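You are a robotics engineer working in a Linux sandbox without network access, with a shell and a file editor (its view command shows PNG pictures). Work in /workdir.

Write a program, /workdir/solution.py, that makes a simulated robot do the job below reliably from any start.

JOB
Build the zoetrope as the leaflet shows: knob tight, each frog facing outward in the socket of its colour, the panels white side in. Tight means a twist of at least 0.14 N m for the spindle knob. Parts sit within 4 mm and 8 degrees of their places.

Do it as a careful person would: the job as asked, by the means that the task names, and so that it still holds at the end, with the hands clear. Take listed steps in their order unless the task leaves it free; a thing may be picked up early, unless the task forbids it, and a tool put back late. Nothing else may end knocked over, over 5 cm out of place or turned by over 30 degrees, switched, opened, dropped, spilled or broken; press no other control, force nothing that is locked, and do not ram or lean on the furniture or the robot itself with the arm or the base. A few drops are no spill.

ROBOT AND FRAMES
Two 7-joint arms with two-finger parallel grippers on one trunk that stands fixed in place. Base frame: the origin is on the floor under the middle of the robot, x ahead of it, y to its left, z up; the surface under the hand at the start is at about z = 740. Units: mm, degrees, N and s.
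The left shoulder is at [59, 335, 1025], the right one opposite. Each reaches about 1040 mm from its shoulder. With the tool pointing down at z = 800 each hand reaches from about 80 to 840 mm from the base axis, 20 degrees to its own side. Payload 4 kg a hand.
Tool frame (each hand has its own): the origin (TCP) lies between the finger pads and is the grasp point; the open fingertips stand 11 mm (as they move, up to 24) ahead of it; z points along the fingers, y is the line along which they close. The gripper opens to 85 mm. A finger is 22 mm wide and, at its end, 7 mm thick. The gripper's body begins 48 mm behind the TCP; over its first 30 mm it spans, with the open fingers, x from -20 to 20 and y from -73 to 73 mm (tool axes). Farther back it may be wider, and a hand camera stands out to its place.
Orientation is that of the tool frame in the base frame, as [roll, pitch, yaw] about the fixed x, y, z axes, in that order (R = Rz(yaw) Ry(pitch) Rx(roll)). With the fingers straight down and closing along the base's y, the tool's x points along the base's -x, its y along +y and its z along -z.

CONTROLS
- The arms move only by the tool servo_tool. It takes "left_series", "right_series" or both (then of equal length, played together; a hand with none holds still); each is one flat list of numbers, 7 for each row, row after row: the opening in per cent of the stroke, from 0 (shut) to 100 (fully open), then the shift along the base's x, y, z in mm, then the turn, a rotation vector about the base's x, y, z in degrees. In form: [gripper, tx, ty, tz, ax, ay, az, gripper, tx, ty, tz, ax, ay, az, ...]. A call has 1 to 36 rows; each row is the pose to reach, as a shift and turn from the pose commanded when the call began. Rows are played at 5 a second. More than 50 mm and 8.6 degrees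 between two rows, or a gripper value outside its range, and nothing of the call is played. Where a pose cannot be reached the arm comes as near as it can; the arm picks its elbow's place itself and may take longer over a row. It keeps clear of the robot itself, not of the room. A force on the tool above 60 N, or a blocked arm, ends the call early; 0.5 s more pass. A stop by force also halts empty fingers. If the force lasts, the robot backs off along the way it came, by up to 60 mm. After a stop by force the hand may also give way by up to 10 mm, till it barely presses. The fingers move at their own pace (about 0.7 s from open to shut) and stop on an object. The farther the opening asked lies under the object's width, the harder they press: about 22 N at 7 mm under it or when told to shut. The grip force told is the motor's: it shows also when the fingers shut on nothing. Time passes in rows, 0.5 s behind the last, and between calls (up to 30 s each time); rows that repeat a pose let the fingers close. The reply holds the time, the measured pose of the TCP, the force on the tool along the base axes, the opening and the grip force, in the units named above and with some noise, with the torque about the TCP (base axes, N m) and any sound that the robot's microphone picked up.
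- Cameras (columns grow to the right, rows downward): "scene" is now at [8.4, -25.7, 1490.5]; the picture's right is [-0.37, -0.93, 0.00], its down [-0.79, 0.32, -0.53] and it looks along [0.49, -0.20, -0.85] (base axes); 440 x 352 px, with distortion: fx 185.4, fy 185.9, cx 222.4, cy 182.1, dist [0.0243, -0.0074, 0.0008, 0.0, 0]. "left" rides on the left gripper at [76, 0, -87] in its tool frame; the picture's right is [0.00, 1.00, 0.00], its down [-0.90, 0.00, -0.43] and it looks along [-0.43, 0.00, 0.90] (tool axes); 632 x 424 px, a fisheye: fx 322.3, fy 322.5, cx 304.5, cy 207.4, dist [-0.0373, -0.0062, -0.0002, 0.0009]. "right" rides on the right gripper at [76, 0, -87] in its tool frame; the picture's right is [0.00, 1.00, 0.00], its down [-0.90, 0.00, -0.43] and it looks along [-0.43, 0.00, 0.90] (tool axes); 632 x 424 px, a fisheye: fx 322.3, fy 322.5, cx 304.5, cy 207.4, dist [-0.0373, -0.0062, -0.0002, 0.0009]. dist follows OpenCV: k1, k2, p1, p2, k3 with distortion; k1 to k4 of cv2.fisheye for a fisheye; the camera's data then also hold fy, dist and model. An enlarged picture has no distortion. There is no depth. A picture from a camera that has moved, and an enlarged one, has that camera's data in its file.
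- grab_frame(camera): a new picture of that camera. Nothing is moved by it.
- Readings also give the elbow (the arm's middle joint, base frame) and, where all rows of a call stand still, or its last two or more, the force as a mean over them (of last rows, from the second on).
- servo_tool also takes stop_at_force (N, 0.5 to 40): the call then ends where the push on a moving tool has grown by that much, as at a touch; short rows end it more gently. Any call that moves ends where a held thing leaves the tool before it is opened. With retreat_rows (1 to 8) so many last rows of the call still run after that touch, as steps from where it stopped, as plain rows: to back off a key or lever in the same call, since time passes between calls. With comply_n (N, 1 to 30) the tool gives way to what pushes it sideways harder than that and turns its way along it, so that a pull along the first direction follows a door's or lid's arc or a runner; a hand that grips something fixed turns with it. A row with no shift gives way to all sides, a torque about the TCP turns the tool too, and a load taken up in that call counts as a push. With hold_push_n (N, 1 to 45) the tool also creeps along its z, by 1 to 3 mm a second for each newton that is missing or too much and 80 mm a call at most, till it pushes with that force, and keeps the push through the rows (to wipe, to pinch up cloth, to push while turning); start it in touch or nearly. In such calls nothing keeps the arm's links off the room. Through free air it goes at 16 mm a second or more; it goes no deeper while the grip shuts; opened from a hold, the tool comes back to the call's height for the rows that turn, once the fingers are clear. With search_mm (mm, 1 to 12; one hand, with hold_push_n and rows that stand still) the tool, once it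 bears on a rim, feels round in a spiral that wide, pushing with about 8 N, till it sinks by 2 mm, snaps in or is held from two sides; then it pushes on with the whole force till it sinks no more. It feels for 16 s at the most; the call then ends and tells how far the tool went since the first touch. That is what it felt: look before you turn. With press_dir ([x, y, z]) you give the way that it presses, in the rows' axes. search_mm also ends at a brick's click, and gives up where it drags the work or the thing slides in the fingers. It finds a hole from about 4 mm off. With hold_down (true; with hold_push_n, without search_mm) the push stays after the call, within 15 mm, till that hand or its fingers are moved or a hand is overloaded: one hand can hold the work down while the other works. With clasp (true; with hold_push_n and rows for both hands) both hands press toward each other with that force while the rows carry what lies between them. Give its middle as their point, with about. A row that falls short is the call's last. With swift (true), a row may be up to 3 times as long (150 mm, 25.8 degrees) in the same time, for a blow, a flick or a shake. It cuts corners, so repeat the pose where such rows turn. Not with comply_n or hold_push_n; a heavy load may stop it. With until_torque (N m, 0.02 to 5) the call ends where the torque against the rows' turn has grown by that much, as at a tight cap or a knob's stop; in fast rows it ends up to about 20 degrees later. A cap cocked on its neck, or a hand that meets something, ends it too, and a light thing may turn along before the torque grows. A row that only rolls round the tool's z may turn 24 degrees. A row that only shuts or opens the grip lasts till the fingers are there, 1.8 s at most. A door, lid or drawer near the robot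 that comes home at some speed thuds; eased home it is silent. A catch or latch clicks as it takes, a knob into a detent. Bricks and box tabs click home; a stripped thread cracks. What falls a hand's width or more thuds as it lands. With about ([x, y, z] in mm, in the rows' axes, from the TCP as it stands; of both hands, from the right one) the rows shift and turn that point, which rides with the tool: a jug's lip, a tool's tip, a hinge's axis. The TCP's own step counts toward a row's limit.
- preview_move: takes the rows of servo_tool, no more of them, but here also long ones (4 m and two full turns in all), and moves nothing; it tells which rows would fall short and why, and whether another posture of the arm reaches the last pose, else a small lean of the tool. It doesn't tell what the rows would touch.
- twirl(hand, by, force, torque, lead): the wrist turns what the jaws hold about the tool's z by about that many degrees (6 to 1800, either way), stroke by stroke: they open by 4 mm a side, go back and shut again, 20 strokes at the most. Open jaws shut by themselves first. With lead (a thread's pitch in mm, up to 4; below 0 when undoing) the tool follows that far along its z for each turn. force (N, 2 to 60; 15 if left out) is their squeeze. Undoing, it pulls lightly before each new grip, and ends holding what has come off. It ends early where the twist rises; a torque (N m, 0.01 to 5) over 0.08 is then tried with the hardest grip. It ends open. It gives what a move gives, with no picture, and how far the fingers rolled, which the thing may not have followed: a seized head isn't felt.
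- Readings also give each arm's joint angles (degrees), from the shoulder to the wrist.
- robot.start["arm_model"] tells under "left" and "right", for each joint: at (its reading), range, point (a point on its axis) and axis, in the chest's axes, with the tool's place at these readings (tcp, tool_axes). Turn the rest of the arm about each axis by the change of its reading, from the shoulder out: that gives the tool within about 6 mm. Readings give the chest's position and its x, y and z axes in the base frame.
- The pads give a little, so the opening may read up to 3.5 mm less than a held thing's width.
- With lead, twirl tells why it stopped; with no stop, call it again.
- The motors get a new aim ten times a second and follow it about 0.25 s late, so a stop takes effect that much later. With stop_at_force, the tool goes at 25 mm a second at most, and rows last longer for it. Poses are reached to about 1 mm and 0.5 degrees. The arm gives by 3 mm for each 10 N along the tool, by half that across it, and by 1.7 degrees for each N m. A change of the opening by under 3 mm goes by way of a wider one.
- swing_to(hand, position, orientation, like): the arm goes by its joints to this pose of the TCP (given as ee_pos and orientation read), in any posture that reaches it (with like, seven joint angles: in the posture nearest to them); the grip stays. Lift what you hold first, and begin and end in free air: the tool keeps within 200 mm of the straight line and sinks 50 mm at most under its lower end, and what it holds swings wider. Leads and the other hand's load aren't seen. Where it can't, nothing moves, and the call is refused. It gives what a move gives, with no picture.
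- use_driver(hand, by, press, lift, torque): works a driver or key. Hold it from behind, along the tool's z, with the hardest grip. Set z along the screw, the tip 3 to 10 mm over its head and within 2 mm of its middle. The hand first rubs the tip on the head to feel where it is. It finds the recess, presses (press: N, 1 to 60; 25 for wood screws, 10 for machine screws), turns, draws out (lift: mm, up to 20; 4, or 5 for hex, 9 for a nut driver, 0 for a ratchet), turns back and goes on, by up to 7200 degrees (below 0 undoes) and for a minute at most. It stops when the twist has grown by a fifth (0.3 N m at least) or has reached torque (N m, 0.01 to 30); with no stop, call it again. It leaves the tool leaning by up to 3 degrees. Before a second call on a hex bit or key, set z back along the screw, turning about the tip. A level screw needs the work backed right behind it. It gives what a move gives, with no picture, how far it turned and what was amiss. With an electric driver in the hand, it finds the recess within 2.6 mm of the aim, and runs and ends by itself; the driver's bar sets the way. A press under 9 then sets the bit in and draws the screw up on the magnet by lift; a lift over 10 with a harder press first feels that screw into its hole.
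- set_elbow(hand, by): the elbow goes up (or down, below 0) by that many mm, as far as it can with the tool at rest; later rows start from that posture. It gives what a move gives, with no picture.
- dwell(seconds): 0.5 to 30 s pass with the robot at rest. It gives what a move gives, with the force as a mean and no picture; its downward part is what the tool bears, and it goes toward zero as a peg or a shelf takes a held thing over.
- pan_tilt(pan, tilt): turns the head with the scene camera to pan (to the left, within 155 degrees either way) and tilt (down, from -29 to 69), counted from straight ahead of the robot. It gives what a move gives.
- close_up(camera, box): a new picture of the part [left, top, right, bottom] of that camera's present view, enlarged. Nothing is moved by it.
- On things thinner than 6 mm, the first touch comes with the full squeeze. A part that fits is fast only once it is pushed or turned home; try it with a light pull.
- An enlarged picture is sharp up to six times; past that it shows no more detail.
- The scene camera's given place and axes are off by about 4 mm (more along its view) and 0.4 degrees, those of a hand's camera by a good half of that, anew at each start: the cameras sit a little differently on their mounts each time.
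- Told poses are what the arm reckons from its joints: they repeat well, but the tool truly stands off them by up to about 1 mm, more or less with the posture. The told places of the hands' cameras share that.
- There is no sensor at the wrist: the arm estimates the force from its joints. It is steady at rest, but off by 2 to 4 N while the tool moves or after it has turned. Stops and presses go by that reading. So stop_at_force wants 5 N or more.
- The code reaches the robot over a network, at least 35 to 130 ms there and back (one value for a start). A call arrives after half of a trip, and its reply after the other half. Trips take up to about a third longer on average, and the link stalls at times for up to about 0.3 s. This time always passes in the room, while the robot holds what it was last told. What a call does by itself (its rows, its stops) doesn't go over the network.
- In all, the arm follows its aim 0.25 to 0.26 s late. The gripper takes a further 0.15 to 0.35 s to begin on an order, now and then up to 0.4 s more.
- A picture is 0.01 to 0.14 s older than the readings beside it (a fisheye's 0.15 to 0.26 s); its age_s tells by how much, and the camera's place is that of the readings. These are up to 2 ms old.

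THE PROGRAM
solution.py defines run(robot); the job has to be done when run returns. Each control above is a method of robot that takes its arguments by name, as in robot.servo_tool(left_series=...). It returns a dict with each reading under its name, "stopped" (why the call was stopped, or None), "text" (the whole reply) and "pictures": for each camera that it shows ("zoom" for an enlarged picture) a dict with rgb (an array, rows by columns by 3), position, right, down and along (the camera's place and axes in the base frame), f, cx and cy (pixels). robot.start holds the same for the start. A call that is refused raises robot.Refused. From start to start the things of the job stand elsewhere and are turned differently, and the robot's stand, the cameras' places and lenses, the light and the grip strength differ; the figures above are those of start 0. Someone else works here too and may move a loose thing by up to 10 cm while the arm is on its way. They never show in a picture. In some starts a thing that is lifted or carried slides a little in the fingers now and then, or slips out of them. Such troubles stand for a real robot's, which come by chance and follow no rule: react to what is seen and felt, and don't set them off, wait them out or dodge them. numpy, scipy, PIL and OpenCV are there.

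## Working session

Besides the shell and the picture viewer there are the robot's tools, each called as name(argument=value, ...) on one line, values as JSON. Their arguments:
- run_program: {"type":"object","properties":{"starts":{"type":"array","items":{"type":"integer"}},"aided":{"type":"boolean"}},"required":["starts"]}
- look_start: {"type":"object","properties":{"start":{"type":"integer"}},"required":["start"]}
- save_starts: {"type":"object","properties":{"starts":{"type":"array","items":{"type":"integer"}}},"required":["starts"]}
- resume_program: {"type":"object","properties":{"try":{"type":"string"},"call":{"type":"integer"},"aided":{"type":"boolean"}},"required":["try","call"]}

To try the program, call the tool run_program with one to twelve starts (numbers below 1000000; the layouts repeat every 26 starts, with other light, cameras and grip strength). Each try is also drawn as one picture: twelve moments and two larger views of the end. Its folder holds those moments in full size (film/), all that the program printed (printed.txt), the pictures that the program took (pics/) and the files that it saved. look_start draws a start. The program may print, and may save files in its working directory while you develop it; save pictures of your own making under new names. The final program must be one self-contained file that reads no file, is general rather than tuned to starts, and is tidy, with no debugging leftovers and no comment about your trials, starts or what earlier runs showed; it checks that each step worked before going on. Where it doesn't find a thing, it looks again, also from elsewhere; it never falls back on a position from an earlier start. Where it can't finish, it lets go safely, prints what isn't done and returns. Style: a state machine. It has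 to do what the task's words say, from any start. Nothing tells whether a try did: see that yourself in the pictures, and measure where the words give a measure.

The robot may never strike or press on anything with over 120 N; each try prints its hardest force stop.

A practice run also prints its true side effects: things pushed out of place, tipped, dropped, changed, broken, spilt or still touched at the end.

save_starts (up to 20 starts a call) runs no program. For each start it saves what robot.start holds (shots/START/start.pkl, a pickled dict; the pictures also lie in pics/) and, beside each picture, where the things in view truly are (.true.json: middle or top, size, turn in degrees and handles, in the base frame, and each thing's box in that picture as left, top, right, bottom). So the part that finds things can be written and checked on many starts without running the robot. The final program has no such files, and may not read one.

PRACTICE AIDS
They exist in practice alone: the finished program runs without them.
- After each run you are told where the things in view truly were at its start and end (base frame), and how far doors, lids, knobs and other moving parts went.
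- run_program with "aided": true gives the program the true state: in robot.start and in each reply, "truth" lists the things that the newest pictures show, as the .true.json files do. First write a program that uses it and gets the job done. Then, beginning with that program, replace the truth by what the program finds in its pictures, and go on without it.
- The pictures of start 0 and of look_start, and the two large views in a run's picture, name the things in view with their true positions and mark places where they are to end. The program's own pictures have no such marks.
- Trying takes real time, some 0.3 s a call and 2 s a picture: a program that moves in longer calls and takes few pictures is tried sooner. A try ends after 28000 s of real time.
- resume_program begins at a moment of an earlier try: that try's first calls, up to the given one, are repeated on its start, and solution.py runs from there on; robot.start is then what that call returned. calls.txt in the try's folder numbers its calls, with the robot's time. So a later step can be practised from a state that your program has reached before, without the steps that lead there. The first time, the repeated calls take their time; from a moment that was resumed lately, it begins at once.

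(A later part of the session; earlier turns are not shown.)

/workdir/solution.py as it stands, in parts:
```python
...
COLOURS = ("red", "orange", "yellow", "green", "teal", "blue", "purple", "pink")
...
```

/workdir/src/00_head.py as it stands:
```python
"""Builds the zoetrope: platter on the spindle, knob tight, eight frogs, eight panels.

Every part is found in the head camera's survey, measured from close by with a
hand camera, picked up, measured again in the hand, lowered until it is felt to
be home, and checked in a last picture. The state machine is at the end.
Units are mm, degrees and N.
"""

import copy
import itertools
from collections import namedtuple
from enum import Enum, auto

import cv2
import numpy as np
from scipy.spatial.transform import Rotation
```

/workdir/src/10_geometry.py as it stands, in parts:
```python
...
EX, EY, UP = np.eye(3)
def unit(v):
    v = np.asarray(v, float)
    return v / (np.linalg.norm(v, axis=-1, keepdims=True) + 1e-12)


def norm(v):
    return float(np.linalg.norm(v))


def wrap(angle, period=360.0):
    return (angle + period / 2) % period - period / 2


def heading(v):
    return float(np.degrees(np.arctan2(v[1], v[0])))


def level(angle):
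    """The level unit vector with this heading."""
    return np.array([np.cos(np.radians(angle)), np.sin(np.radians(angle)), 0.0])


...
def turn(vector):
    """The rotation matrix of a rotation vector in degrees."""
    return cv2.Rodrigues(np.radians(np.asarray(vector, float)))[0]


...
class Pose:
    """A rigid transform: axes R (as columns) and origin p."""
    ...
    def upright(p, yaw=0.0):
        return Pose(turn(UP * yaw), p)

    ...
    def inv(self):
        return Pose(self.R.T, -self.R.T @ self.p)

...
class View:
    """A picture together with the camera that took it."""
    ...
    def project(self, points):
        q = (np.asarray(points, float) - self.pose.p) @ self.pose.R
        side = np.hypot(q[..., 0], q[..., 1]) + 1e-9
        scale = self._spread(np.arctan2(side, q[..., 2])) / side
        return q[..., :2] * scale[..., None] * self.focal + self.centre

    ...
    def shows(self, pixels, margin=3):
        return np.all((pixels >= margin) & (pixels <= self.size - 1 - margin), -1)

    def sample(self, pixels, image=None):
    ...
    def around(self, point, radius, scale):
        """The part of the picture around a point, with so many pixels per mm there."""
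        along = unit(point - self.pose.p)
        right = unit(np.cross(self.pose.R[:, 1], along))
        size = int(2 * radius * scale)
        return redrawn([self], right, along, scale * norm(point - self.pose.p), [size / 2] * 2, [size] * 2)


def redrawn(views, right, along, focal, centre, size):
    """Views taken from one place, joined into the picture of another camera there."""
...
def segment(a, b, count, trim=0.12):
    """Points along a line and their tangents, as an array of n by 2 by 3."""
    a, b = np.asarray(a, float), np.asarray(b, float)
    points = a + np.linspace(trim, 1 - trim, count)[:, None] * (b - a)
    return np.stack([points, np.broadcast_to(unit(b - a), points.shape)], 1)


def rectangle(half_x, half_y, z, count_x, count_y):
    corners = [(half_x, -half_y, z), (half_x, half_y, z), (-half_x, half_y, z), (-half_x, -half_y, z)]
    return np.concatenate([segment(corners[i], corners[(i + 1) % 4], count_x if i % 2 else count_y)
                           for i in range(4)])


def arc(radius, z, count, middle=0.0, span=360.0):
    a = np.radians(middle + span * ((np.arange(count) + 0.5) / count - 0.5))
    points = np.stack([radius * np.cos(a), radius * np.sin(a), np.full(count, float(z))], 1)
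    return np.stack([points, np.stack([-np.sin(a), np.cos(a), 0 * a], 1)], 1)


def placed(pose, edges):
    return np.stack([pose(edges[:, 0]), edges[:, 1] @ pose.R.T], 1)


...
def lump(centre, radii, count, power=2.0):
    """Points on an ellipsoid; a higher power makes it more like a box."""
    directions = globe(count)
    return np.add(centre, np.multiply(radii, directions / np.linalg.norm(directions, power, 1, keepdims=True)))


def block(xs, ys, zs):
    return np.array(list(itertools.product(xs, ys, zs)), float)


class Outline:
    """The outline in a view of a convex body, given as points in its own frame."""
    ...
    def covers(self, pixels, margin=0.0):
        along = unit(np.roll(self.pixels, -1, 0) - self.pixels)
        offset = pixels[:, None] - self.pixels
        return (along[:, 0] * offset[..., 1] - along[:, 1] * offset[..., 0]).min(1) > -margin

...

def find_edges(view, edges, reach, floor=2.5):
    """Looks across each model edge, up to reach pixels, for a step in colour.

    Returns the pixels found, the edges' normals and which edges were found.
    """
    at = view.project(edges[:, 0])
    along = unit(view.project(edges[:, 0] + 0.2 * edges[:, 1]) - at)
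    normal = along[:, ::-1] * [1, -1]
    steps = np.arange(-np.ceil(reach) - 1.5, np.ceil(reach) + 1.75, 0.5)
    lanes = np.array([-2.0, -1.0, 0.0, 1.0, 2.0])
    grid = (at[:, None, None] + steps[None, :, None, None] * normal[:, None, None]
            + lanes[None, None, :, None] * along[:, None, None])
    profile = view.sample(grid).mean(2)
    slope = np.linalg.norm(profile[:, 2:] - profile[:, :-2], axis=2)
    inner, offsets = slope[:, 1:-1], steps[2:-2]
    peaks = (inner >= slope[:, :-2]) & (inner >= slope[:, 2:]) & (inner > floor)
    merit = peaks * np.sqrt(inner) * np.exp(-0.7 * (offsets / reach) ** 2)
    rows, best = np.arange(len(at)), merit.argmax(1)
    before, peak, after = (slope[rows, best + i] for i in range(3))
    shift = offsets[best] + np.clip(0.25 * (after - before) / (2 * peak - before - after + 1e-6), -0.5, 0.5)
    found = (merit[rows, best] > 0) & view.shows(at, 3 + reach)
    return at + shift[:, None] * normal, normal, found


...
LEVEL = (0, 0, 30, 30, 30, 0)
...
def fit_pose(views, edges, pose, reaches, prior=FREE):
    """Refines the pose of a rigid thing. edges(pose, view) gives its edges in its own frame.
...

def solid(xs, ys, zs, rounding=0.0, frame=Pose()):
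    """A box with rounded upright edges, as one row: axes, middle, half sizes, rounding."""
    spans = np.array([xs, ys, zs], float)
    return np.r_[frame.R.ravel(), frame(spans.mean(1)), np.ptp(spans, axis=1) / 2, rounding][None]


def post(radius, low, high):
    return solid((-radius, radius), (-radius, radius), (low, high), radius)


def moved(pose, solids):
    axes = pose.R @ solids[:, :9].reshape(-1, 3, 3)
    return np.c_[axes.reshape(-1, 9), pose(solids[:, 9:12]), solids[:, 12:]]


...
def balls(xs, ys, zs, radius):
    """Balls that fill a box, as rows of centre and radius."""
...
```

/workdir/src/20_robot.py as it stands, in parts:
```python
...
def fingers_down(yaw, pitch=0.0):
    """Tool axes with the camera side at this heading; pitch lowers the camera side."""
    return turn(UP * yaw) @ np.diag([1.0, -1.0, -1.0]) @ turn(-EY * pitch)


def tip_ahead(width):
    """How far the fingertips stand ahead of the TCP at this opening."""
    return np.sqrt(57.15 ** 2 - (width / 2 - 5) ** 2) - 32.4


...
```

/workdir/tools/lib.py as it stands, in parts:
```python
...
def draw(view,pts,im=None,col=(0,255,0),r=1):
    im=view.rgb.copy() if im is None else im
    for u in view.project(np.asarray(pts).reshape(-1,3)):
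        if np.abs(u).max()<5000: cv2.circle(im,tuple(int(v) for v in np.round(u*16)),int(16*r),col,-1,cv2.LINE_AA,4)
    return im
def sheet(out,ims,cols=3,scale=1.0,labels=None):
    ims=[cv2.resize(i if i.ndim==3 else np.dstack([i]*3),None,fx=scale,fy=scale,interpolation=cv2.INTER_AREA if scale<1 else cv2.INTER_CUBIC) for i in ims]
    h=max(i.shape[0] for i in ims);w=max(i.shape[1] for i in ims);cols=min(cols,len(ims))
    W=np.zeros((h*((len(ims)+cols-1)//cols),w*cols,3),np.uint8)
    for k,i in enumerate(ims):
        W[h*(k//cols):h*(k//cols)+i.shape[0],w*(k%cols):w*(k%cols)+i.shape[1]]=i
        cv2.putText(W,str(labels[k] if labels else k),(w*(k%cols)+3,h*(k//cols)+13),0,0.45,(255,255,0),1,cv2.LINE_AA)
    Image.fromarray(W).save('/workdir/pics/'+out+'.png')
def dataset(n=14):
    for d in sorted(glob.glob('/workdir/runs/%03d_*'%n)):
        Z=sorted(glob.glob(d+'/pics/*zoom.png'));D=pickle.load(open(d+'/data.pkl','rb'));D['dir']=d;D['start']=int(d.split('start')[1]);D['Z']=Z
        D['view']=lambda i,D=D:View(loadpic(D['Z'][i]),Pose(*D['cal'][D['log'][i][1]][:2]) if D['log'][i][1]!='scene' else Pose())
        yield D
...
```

View /workdir/pics/a.png

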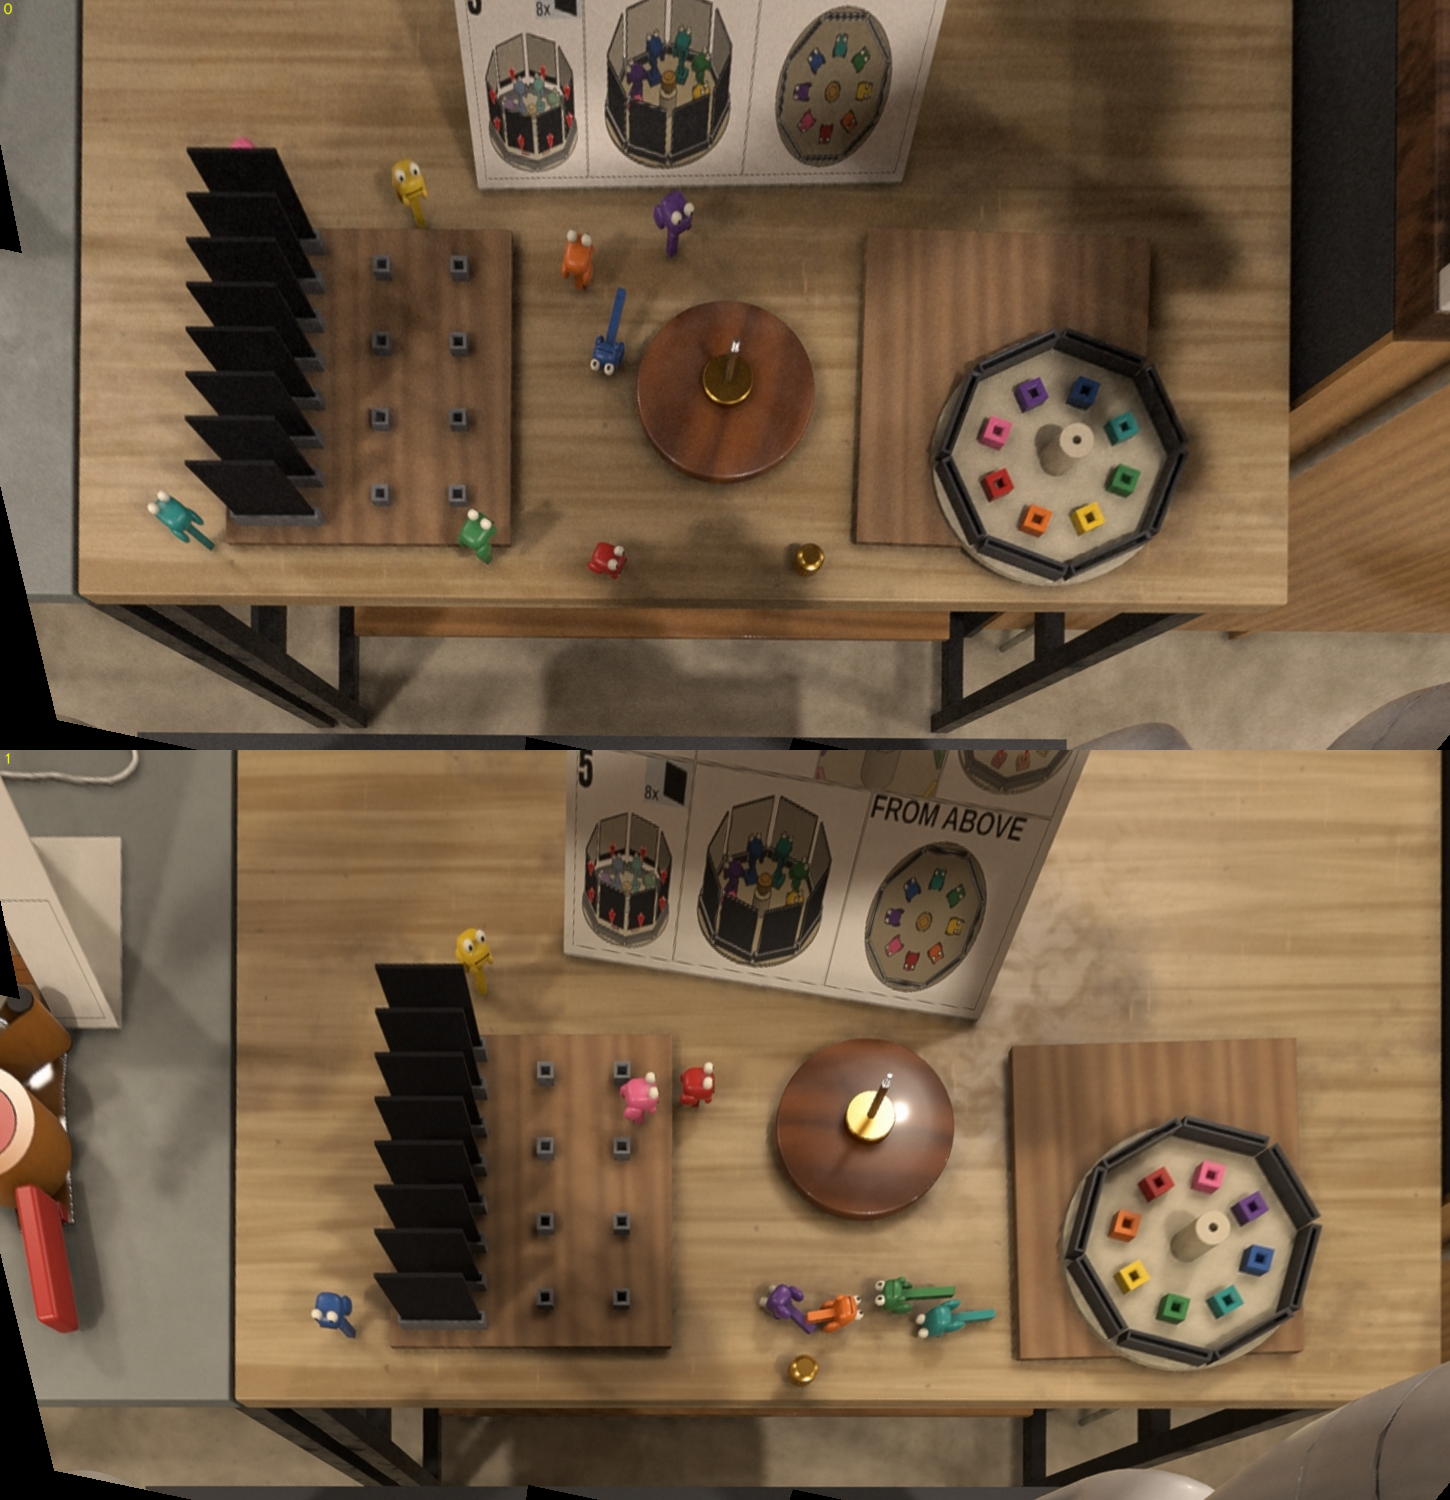

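```bash
cd /workdir && cat > src/30_parts.py <<'E'
# --------------------------------------------------------------------------
# The things on the table, each in its own frame: origin under its middle, z up
# --------------------------------------------------------------------------

TABLE, BOARD = 740.0, 11.0
STATIONS = [Pose.upright((0, 0, 0), 45 * k) for k in range(8)]

Grasp = namedtuple("Grasp", "tool opening width cost")


def pinch(point, yaw, pitch, depth, opening, width, cost=0.0):
    """A grasp whose fingertips reach past a point by this depth."""
    axes = fingers_down(yaw, pitch)
    return Grasp(Pose(axes, np.asarray(point, float) + axes[:, 2] * (depth - tip_ahead(width))), opening, width, cost)


def flanks(radius, low, high, bearing, count):
    """The two sides of an upright cylinder seen from this bearing."""
    return np.concatenate([segment(level(bearing + side) * radius + UP * low,
                                   level(bearing + side) * radius + UP * high, count) for side in (90, -90)])


class Thing:
    """Something with a pose (None while unknown), edges to fit and solids to keep clear of."""

    name = ""
    pose = None
    lines = solids = None

    def edges(self, pose, view):
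        return self.lines


class Board(Thing):
    name = "platter's board"
    lines = rectangle(152, 140, BOARD, 16, 16)
    solids = solid((-152, 152), (-140, 140), (-20, BOARD))


class Rack(Thing):
    """The board with the panels' row of slots along its x and eight small holders beside them."""

    name = "rack"
    SLOTS = [Pose(p=(38 * (k - 3.5), 0, BOARD)) for k in range(8)]
    HOLDERS = [Pose(p=(x, y, BOARD)) for x in (-111, -37, 37, 111) for y in (-100, -175)]
    lines = np.concatenate([placed(Pose(p=-95 * EY), Board.lines)]
                           + [placed(holder, rectangle(8, 8, 12, 2, 2)) for holder in HOLDERS])
    solids = np.concatenate([moved(Pose(p=-95 * EY), Board.solids)]
                            + [solid((-8, 8), (-8, 8), (0, 12), frame=holder) for holder in HOLDERS]
                            + [solid((-6, 6), (-42, 42), (0, 14), frame=slot) for slot in SLOTS])


class Leaflet(Thing):
    """A tent card; the origin is the middle of its front edge."""

    name = "leaflet"
    FACE = Pose(turn(-60 * EY)) @ Pose(p=151 * EX)
    lines = placed(FACE, rectangle(151, 210.5, 0, 14, 18))
    solids = np.concatenate([solid((-151, 151), (-211, 211), (-40, 0), frame=FACE),
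                             solid((140, 305), (-211, 211), (0, 262))])


class Foot(Thing):
    name = "foot"
    RADIUS, COLLAR, SPINDLE = 87.0, 32.0, 82.0
    lines = arc(RADIUS, 15, 48)
    solids = np.concatenate([post(RADIUS, 0, 15), post(65, 0, 22), post(23, 0, COLLAR), post(4, 0, SPINDLE)])

    def edges(self, pose, view):
        bearing = heading(pose.inv()(view.pose.p))
        return np.concatenate([arc(self.RADIUS, 15, 40, bearing + 180, 220), arc(22.7, self.COLLAR, 30, bearing, 240),
                               flanks(3.95, self.COLLAR, 72, bearing, 10), arc(2.0, self.SPINDLE, 10)])


class Part(Thing):
    """A thing that is built in.

    clouds are its convex pieces and body is a set of balls that fills it. It
    goes into its seat along its z; travel is how far it does so once it has
    entered, and a part that is home stands within slack of the seat's height.
    """

    clouds = body = middle = None
    travel, slack = 0.0, 3.0
    fitted = False

    def grasps(self):
        """The grasps, in its own frame, with which it can be built in."""
        raise NotImplementedError

    def spare_grasps(self):
        """Grasps that leave room for the other hand to take it over."""
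        return []

    def lowest(self, pose):
        return min(pose(cloud)[:, 2].min() for cloud in self.clouds)


class Platter(Part):
    name = "platter"
    RADIUS, FLOOR, HUB = 119.0, 6.0, 40.0
    SOCKETS = [station @ Pose(p=(66, 0, 6)) for station in STATIONS]
    SLOTS = [station @ Pose.upright((106, 0, 6), 180) for station in STATIONS]
    SOCKET_LINES = np.concatenate([rectangle(10.85, 10.85, 11, 6, 6), rectangle(5.75, 5.75, 11, 3, 3)])
    SLOT_LINES = rectangle(5.3, 41.3, 16, 2, 12)
    middle, travel = UP * 20, 50.0

    def __init__(self):
        self.lines = np.concatenate([placed(socket, self.SOCKET_LINES) for socket in self.SOCKETS]
                                    + [placed(slot, self.SLOT_LINES) for slot in self.SLOTS])
        self.solids = np.concatenate([post(self.RADIUS, 0, self.FLOOR), post(16, 0, self.HUB)]
                                     + [solid((-11, 11), (-11, 11), (0, 11), frame=socket) for socket in self.SOCKETS]
                                     + [solid((-5.3, 5.3), (-42, 42), (0, 16), frame=slot) for slot in self.SLOTS])
        self.clouds = [np.concatenate([arc(self.RADIUS, z, 40)[:, 0] for z in (0, 22)])]
        centres = np.concatenate([arc(radius, 11, radius // 3)[:, 0] for radius in (108, 80, 50, 25)])
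        self.body = np.c_[centres, np.full(len(centres), 11.0)]

    def grasps(self):
        return [pinch(UP * self.HUB, yaw, 0, 28, 58, 31.8) for yaw in np.arange(22.5, 360, 45)]


class Knob(Part):
    name = "knob"
    middle, travel = UP * 15, 2.0
    PROFILE = ((14, 6), (14, 23), (12.5, 24), (8.2, 26.3))
    clouds = [np.concatenate([arc(radius, z, 60)[:, 0] for radius, z in PROFILE]),
              np.concatenate([arc(7.5, z, 40)[:, 0] for z in (0, 7)])]
    solids = np.concatenate([post(14, 6, 26), post(7.5, 0, 6)])
    body = np.array([(0, 0, 14.5, 14.5)])

    def edges(self, pose, view):
        return silhouette(self.clouds, pose, view, 2.0)

    def grasps(self):
        return [pinch(self.middle, yaw, 0, depth, opening, 28, (46 - opening + 8 - depth) / 4)
                for yaw in range(0, 360, 20) for depth, opening in ((8, 46), (8, 38), (2, 38))]

    def spare_grasps(self):
        return [pinch(self.middle, yaw, pitch, 6, 42, 28) for yaw in range(0, 360, 20) for pitch in (-90, 90, 180)]


class Frog(Part):
    """A frog on a square stem, looking along its x. Each colour shows another moment of the hop."""

    PITCHES = (0, 14, 12, 6, 0, -6, -12, -10)
    STEMS = (27.1, 35.7, 47.9, 58.6, 63.5, 57.2, 46.0, 33.9)
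    LEGS = (6.75, 8.1, 10.25, 10.5, 10.2, 10.25, 10.1, 8.0)
    TRUNK = np.array([15.3, 12.35, 9.45])
    travel = 11.0

    def __init__(self, station):
        self.station, self.colour = station, COLOURS[station]
        self.name = f"{self.colour} frog"
        stem, leg = self.STEMS[station], self.LEGS[station]
        self.middle = np.array([0.9, 0, stem])
        self.trunk = trunk = Pose(turn(-EY * self.PITCHES[station]), self.middle)
        self.skin = [trunk(lump(0, self.TRUNK, 900, 3.2)), block((-4, 4), (-4, 4), (0, stem))]
        self.eyes = []
        self.solids = [solid((-4, 4), (-4, 4), (0, stem)), solid((-15.3, 15.3), (-12.4, 12.4), (-10, 9.5), 8, trunk)]
        beads = [(x, y, 0, 9.5) for x in (-6, 6) for y in (-3.2, 3.2)]
        for side in (-1, 1):
            self.skin += [trunk(lump((10.5, 9 * side, -7.9), (3.8, 2.85, 4.5), 120)),
                          trunk(lump((-9, 10.5 * side, -leg), (9, 4.2, leg), 300))]
            self.eyes += [trunk(lump((8, 7 * side, 10.7), 4.7, 200))]
            self.solids += [solid((-17, -1), 10.5 * side + np.array([-4, 4]), (1 - 2 * leg, 0), 4, trunk),
                            moved(trunk @ Pose(p=(8, 7 * side, 0)), post(4.7, 0, 15.2))]
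            beads += [(-9 + x, 10.5 * side, z * (leg - 4) - leg, 4.2) for x, z in ((-5, 0), (4, 0), (0, -1), (0, 0))]
            beads += [(10.5, 9 * side, -8.5, 3.6)]
        beads = np.array(beads + [(8, -7, 10.7, 4.7), (8, 7, 10.7, 4.7)])
        self.body = np.r_[balls((0, 0), (0, 0), (0, stem - 5), 4.5), np.c_[trunk(beads[:, :3]), beads[:, 3]]]
        self.clouds, self.solids = self.skin + self.eyes, np.concatenate(self.solids)
        self.bare = min(cloud[:, 2].min() for cloud in self.skin[2:])

    def behind_trunk(self, points, eye):
        sight = points + np.arange(0, 32, 2.0)[:, None, None] * unit(eye - points)
        return np.linalg.norm(self.trunk.inv()(sight) / self.TRUNK, 3.2, -1).min(0) < 1.02

    def skin_edges(self, pose, view):
        return silhouette(self.skin, pose, view, 1.6, self.eyes)

    def edges(self, pose, view):
        rims = silhouette(self.eyes, pose, view, 1.6)
        return np.r_[self.skin_edges(pose, view), rims[~self.behind_trunk(rims[:, 0], pose.inv()(view.pose.p))]]

    def grasps(self):
        return [pinch(self.middle, yaw, pitch, 10, width + play, width, abs(pitch) / 5 + cost + (17 - play) / 4)
                for yaw, width, cost in ((0, 26.5, 0), (180, 26.5, 0), (90, 33, 7), (270, 33, 7))
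                for pitch in (0, -15, 15, -30, 30) for play in (17, 10)]

    def spare_grasps(self):
        highest = max(5.0, self.bare - 15)
        found = []
        for yaw, pitch, depth in itertools.product(range(0, 360, 15), range(-180, 180, 15), (7, 4.5, 2.5, 1)):
            if abs(pitch) >= 60:
                cost = abs(wrap(yaw, 90)) / 10 + abs(abs(pitch) - 90) / 30 + (7 - depth) / 2
                found += [pinch(UP * z, yaw, pitch, depth, 22, 8, cost + (highest - z) / 8)
                          for z in np.arange(highest, -3, -6.0)]
        return found


class Panel(Part):
    """A panel whose white side looks along its x."""

    HALF, HEIGHT = 38.0, 100.0
    middle, travel = UP * 50, 16.0
    clouds = [block((-2, 2), (-HALF, HALF), (0, HEIGHT))]
    solids = solid((-2, 2), (-HALF, HALF), (0, HEIGHT))
    body = balls((0, 0), (-HALF, HALF), (0, HEIGHT), 5.0)
    station = None

    def __init__(self, number):
        self.name = f"panel {number + 1}"

    def edges(self, pose, view):
        return silhouette(self.clouds, pose, view, 4.0)

    def grasps(self):
        return [pinch(UP * (self.HEIGHT - 8), yaw, pitch, 13, 20, 4, abs(pitch) / 3)
                for yaw in (90, 270) for pitch in (0, -15, 15)]


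def gripper_boxes(opening):
    """The gripper in the tool frame, as spans along x, y and z and the size of balls to fill them."""
    tip, inner = tip_ahead(opening), opening / 2
    boxes = [((-20, 20), (-46, 46), (-100, -48), 13), ((-20, 20), (-73, 73), (-100, -68), 13),
             ((-55, -30), (-17, 17), (-122, -80), 12), ((-38, 38), (-38, 38), (-175, -97), 25),
             ((63, 97), (-17, 17), (-117, -83), 12), ((30, 80), (-45, 45), (-175, -128), 20),
             ((-48, 48), (-48, 48), (-370, -150), 48)]
    for side in (-1, 1):
        boxes += [(xs, sorted(side * np.array(ys)), zs, radius) for xs, ys, zs, radius in (
            ((-11, 11), (inner, inner + 6.5), (tip - 37.5, tip), 3.25),
            ((-8, 8), (inner + 4, inner + 13.5), (tip - 45, tip - 7), 4.75),
            ((-19, 19), (inner + 2, inner + 32), (-75, tip - 41), 9))]
    return boxes


@functools.lru_cache(None)
def gripper_body(opening):
    return np.concatenate([balls(*box) for box in gripper_boxes(opening)])


def gripper_solids(opening):
    return np.concatenate([solid(*box[:3]) for box in gripper_boxes(opening)])


def finger_edges(side, width):
    """The edges of one finger's pad, in the tool frame, as the hand camera sees them."""
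    tip, inner = tip_ahead(width), width / 2
    lines = [((11, 6.5, -6), (11, 6.5, -37.4), 10), ((9.7, 0.8, -1.65), (9.7, 5.7, -1.65), 8),
             ((4, 0, 0), (-4, 0, 0), 6), ((-11, 0, -7), (-11, 0, -24), 10),
             ((11, 2.3, -37.45), (11, 5.7, -37.45), 3)]
    return np.concatenate([segment(*((np.add(end, (0, inner, tip)) * (1, side, 1)) for end in (a, b)), count)
                           for a, b, count in lines])
E
python3 - <<'E'
import re
p='/workdir/src/10_geometry.py';s=open(p).read()
s=s.replace('''def find_edges(view''','''def silhouette(clouds, pose, view, spacing, screens=()):
    """Edges, so many mm apart, around the joint outline of convex pieces, but not across the screens."""
    outlines = [Outline(cloud, pose, view) for cloud in [*clouds, *screens]]
    scale = view.scale(pose(clouds[0][0]))
    found = []
    for outline in outlines[:len(clouds)]:
        edges = outline.edges(spacing * scale)
        pixels = view.project(pose(edges[:, 0]))
        hidden = np.zeros(len(edges), bool)
        for other in outlines:
            if other is not outline:
                hidden |= other.covers(pixels, 0.4 * scale)
        found.append(edges[~hidden])
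    return np.concatenate(found)


def find_edges(view''')
s=s.replace('''def solid(xs''','''def hunt(view, lines, xs, ys, yaws, z):
    """The upright pose, of those on a grid, at which these edges run best along edges in the view."""
    logs = cv2.GaussianBlur(np.log(view.smooth + 30), (0, 0), 1.0)
    slopes = cv2.Sobel(logs, -1, 1, 0) + 1j * cv2.Sobel(logs, -1, 0, 1)
    field = -(slopes ** 2).sum(2) / ((abs(slopes) ** 2).sum(2) + 0.08)
    field = cv2.GaussianBlur(np.dstack([field.real, field.imag]).astype(np.float32), (0, 0), 2.0)
    places = block(xs, ys, [z])
    best = []
    for yaw in yaws:
        edges = placed(Pose.upright((0, 0, 0), yaw), lines)
        at = view.project(places[:, None] + edges[:, 0])
        along = unit(view.project(places[:, None] + edges.sum(1)) - at) @ [1, 1j]
        merit = (view.sample(at, field) @ [1, -1j] * along ** 2 * view.shows(at)).real.mean(1)
        best.append((merit.max(), yaw, places[merit.argmax()]))
    _, yaw, place = max(best)
    return Pose.upright(place, yaw)


def solid(xs''')
open(p,'w').write(s)
p='/workdir/src/00_head.py';s=open(p).read()
s=s.replace("import copy\n","import copy\nimport functools\n");open(p,'w').write(s)
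E
cd tools && cat > s1.py <<'E'
from lib import *
ims=[];import os
def pano(D):
    f='/tmp/pano%d.pkl'%D['start']
    vs=[D['view'](i) for i in range(9)];c=vs[0].pose.p
    if not os.path.exists(f):
        v=redrawn(vs[:8],-EY,-UP,c[2]-740,(600-c[1],900-c[0]),(1450,750));pickle.dump(v.rgb,open(f,'wb'))
    return View(dict(rgb=pickle.load(open(f,'rb')),position=c,right=-EY,along=-UP,down=np.cross(UP,EY),f=c[2]-740,cx=600-c[1],cy=900-c[0])),vs[8]
if __name__=='__main__':
  for D in dataset():
    t0=time.time();v,lv=pano(D);im=v.rgb.copy();out=[]
    T={t['name']:t for t in D['truth']}
    def find(th,v,xs,ys,yaws):
        p=hunt(v,th.lines,xs,ys,yaws,TABLE);p,sh=fit_pose([v],lambda *_:th.lines,p,(6,3,2),LEVEL)
        draw(pv,p(th.lines[:,0]),im,r=2.5);out.append('%s %s %.0f s%.2f'%(th.name[:5],p.p[:2].round(),p.yaw,sh));return p
    pv=v
    f=find(Foot(),v,np.arange(250,750,4),np.arange(-450,200,4),[0])
    find(Rack(),v,np.arange(300,680,5),np.arange(60,460,5),np.arange(-6,6.1,2))
    c=T['zoetrope platter']['centre']
    find(Board(),v,c[0]+np.arange(-150,150,5),c[1]+np.arange(-150,150,5),np.arange(-10,10.1,2))
    find(Leaflet(),lv,np.arange(500,850,6),np.arange(-400,100,6),np.arange(-15,15.1,2.5))
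    P=np.array([t['centre'] for t in D['truth'] if t['name']=='drum panel'])
    print(D['start'],'%.1fs'%(time.time()-t0),*out,'|',T['zoetrope foot']['centre'][:2],P[:,0].min()+133,P[:,1].mean())
    ims.append(im)
  sheet('a',ims,3,.43)
E
python3 s1.py
```

```text
27 6.5s foot [577. -97.] 20 s0.90 rack [559. 306.] -0 s0.48 platt [ 555. -399.] -2 s0.72 leafl [761. -91.] -3 s1.00 | [573.0, -94.0] 555.0 310.0
30 6.5s foot [571. -23.] 25 s0.69 rack [549. 363.] -0 s0.47 platt [ 543. -331.] -0 s0.59 leafl [750.  35.] 5 s1.00 | [576.0, -28.0] 555.0 360.0
31 6.3s foot [ 519. -234.] 9 s0.31 rack [410. 330.] -0 s0.38 platt [ 619. -690.] -3 s0.33 leafl [ 690. -270.] -8 s0.73 | [505.0, -233.0] 455.0 160.0
36 6.1s foot [ 436. -245.] 26 s0.54 rack [396. 328.] -2 s0.23 platt [ 451. -678.] -0 s0.44 leafl [ 641. -238.] 1 s0.94 | [441.0, -246.0] 455.0 160.0
38 5.9s foot [593. -92.] 0 s0.29 rack [561. 300.] -0 s0.46 platt [ 549. -405.] -2 s0.55 leafl [ 766. -120.] -6 s0.98 | [585.0, -85.0] 555.0 310.0
40 6.3s foot [ 550. -104.] -24 s0.88 rack [515. 320.] -1 s0.45 platt [ 517. -381.] -2 s0.58 leafl [ 710. -118.] 4 s1.00 | [544.0, -105.0] 511.0 320.7142857142857
41 6.7s foot [ 593. -205.] 2 s0.40 rack [554. 156.] 0 s0.48 platt [ 502. -691.] 0 s0.68 leafl [ 755. -303.] -3 s0.61 | [591.0, -201.0] 555.0 160.0
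42 7.4s foot [ 327. -240.] -7 s0.42 rack [347. 325.] -0 s0.37 platt [ 387. -576.] -2 s0.59 leafl [ 593. -234.] 1 s0.78 | [331.0, -235.0] 405.0 160.0
44 6.6s foot [ 501. -123.] 6 s0.73 rack [507. 313.] -0 s0.59 platt [ 497. -397.] -2 s0.52 leafl [715. -88.] 1 s0.50 | [500.0, -118.0] 503.0 317.0
46 6.4s foot [ 424. -114.] -15 s0.79 rack [343. 419.] 0 s0.34 platt [ 344. -586.] 2 s0.27 leafl [586. -68.] 0 s0.50 | [428.0, -110.0] 384.0 298.7142857142857
49 6.2s foot [ 400. -157.] 19 s0.48 rack [341. 420.] -0 s0.35 platt [ 398. -459.] 2 s0.64 leafl [ 591. -148.] 3 s1.00 | [402.0, -150.0] 409.0 275.0
50 6.2s foot [ 514. -260.] -13 s0.88 rack [392. 314.] -0 s0.36 platt [ 448. -541.] 2 s0.56 leafl [ 664. -171.] -9 s1.00 | [515.0, -255.0] 455.0 160.0
```

```bash
cd /workdir/tools && cat > s2.py <<'E'
from s1 import *
ims=[]
for D in dataset():
    if D['start'] not in (27,38,41,42,44,31): continue
    v,lv=pano(D);T={t['name']:t for t in D['truth']}
    c=T['zoetrope foot']['centre']
    p=hunt(v,Foot.lines,c[0]+np.arange(-30,30,2),c[1]+np.arange(-30,30,2),[0],TABLE)
    w=v.around(p.p,110,1.6);ims.append(draw(w,p(Foot().edges(p,v)[:,0])))
    P=np.array([t['centre'] for t in D['truth'] if t['name']=='drum panel'])
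    p=hunt(v,Rack.lines,P[:,0].min()+133+np.arange(-20,20,2),P[0,1]+np.arange(-20,20,2),[0],TABLE)
    w=v.around(p.p-EY*90,200,.88);ims.append(draw(w,p(Rack.lines[:,0])))
    print(D['start'],P[np.argsort(P[:,0])][:,:2].tolist(),[t['yaw'] for t in D['truth'] if t['name']=='drum panel'])
sheet('a',ims,4)
E
python3 s2.py
```

```text
27 [[422.0, 310.0], [460.0, 310.0], [498.0, 310.0], [536.0, 310.0], [574.0, 310.0], [612.0, 310.0], [650.0, 310.0]] [-90.0, -90.0, -90.0, -90.0, -90.0, -90.0, -90.0]
31 [[322.0, 160.0], [360.0, 160.0], [398.0, 160.0], [436.0, 160.0], [474.0, 160.0], [512.0, 160.0], [550.0, 160.0]] [-90.0, -90.0, -90.0, -90.0, -90.0, -90.0, -90.0]
38 [[422.0, 310.0], [460.0, 310.0], [498.0, 310.0], [536.0, 310.0], [574.0, 310.0], [612.0, 310.0], [650.0, 310.0]] [-90.0, -90.0, -90.0, -90.0, -90.0, -90.0, -90.0]
41 [[422.0, 160.0], [460.0, 160.0], [498.0, 160.0], [536.0, 160.0], [574.0, 160.0], [612.0, 160.0], [650.0, 160.0]] [-90.0, -90.0, -90.0, -90.0, -90.0, -90.0, -90.0]
42 [[272.0, 160.0], [310.0, 160.0], [348.0, 160.0], [386.0, 160.0], [424.0, 160.0], [462.0, 160.0], [500.0, 160.0]] [-90.0, -90.0, -90.0, -90.0, -90.0, -90.0, -90.0]
44 [[370.0, 317.0], [408.0, 317.0], [446.0, 317.0], [484.0, 317.0], [522.0, 317.0], [560.0, 317.0], [598.0, 317.0]] [-90.0, -90.0, -90.0, -90.0, -90.0, -90.0, -90.0]
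```

View /workdir/pics/a.png

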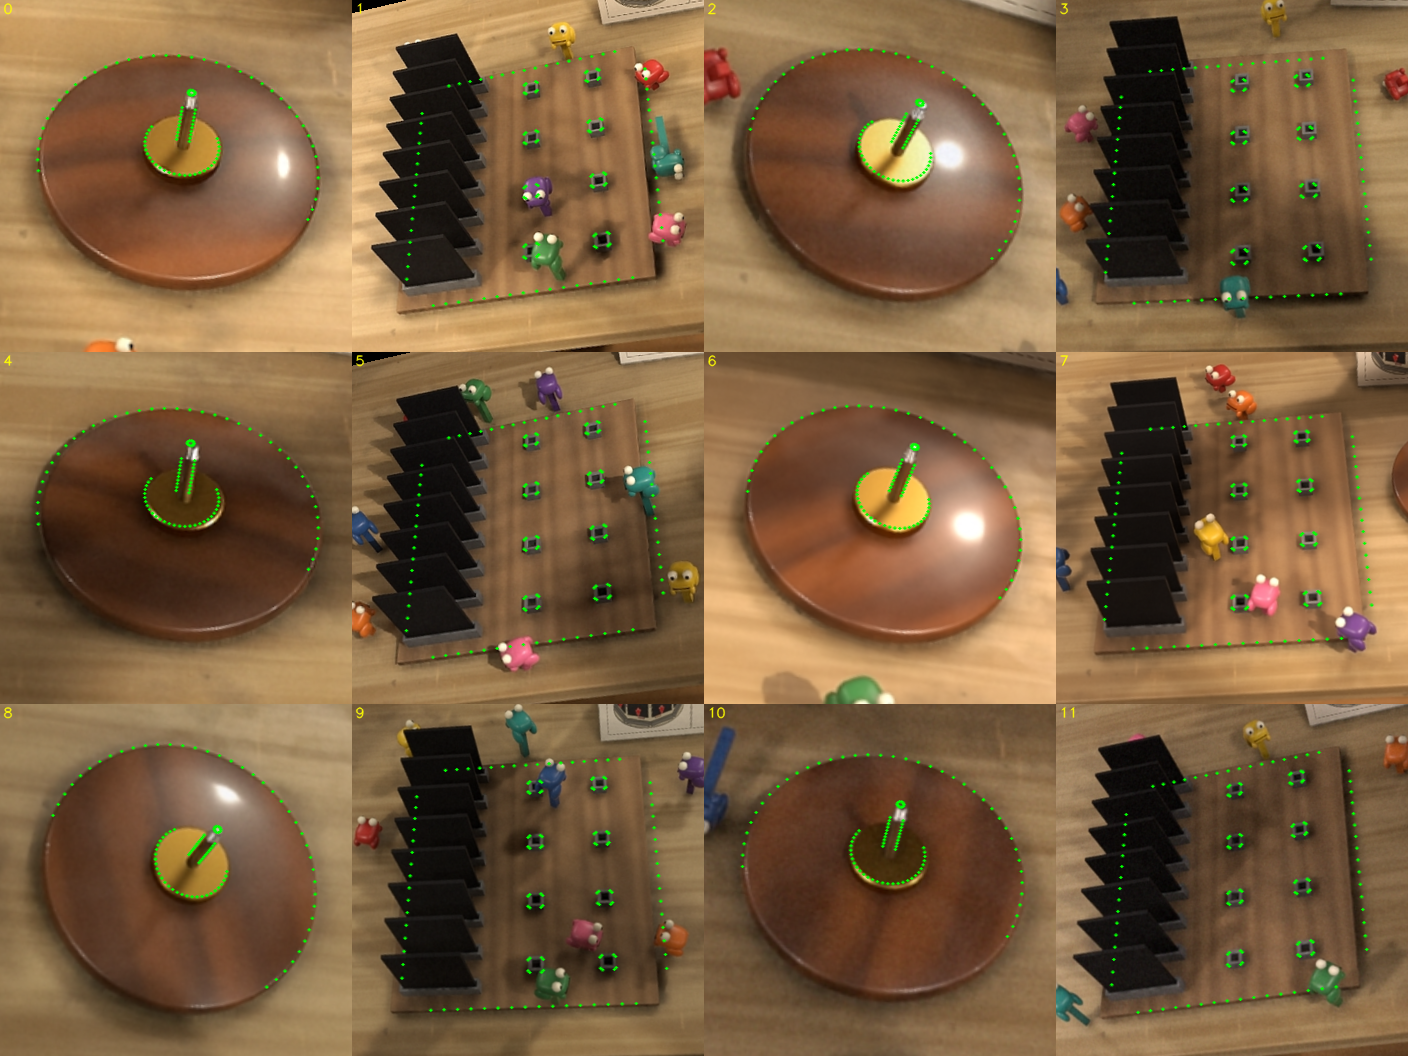

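```bash
cd /workdir && python3 - <<'E'
p='/workdir/src/30_parts.py';s=open(p).read()
s=s.replace('''    lines = np.concatenate([placed(Pose(p=-95 * EY), Board.lines)]
                           + [placed(holder, rectangle(8, 8, 12, 2, 2)) for holder in HOLDERS])
    solids = np.concatenate([moved(Pose(p=-95 * EY), Board.solids)]''','''    lines = np.concatenate([placed(Pose(p=-87.5 * EY), Board.lines)]
                           + [placed(holder, rectangle(8, 8, 12, 2, 2)) for holder in HOLDERS]
                           + [segment(slot((0, y, 55)), slot((0, y, 100)), 3) for slot in SLOTS for y in (-38, 38)])
    solids = np.concatenate([moved(Pose(p=-87.5 * EY), Board.solids)]''')
s=s.replace("rectangle(152, 140, BOARD, 16, 16)","rectangle(153, 139, BOARD, 16, 16)").replace("solid((-152, 152), (-140, 140), (-20, BOARD))","solid((-153, 153), (-139, 139), (-20, BOARD))")
s=s.replace("lines = arc(RADIUS, 15, 48)","lines = np.concatenate([arc(RADIUS, 15, 36, 0, 220), arc(RADIUS, 3, 14, 180, 100), arc(22.7, COLLAR, 16)])")
open(p,'w').write(s)
E
cd tools; python3 s1.py
```

```text
27 5.2s foot [577. -97.] -4 s0.41 rack [559. 306.] -0 s0.64 platt [ 556. -398.] -2 s0.64 leafl [761. -91.] -3 s1.00 | [573.0, -94.0] 555.0 310.0
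30 5.4s foot [571. -24.] 8 s0.77 rack [549. 364.] 0 s0.62 platt [ 547. -328.] -2 s0.34 leafl [750.  35.] 5 s1.00 | [576.0, -28.0] 555.0 360.0
31 5.6s foot [ 518. -234.] -14 s0.23 rack [462. 162.] -0 s0.57 platt [ 619. -689.] -2 s0.28 leafl [ 690. -270.] -8 s0.73 | [505.0, -233.0] 455.0 160.0
36 5.8s foot [ 436. -244.] 14 s0.77 rack [450. 161.] -0 s0.57 platt [ 453. -546.] 1 s0.39 leafl [ 641. -238.] 1 s0.94 | [441.0, -246.0] 455.0 160.0
38 5.5s foot [593. -93.] -20 s0.33 rack [561. 300.] -0 s0.57 platt [ 550. -404.] -2 s0.62 leafl [ 766. -120.] -6 s0.98 | [585.0, -85.0] 555.0 310.0
40 5.2s foot [ 550. -104.] 29 s0.35 rack [516. 320.] -1 s0.55 platt [ 516. -383.] -0 s0.28 leafl [ 710. -118.] 4 s1.00 | [544.0, -105.0] 511.0 320.7142857142857
41 5.5s foot [ 593. -205.] -9 s0.52 rack [554. 156.] 0 s0.53 platt [ 503. -692.] 0 s0.62 leafl [ 755. -303.] -3 s0.61 | [591.0, -201.0] 555.0 160.0
42 5.1s foot [ 326. -239.] 13 s0.38 rack [401. 156.] -0 s0.55 platt [ 386. -575.] -2 s0.55 leafl [ 593. -234.] 1 s0.78 | [331.0, -235.0] 405.0 160.0
44 5.1s foot [ 501. -123.] 12 s0.29 rack [507. 313.] -0 s0.45 platt [ 498. -397.] -2 s0.48 leafl [715. -88.] 1 s0.50 | [500.0, -118.0] 503.0 317.0
46 5.7s foot [ 423. -113.] 8 s0.14 rack [377. 296.] 1 s0.46 platt [ 344. -588.] 2 s0.34 leafl [586. -68.] 0 s0.50 | [428.0, -110.0] 384.0 298.7142857142857
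49 5.6s foot [ 398. -155.] 6 s0.24 rack [405. 269.] 0 s0.59 platt [ 399. -457.] 2 s0.58 leafl [ 591. -148.] 3 s1.00 | [402.0, -150.0] 409.0 275.0
50 5.6s foot [ 513. -259.] -4 s0.47 rack [454. 153.] -0 s0.59 platt [ 447. -540.] 2 s0.61 leafl [ 664. -171.] -9 s1.00 | [515.0, -255.0] 455.0 160.0
```

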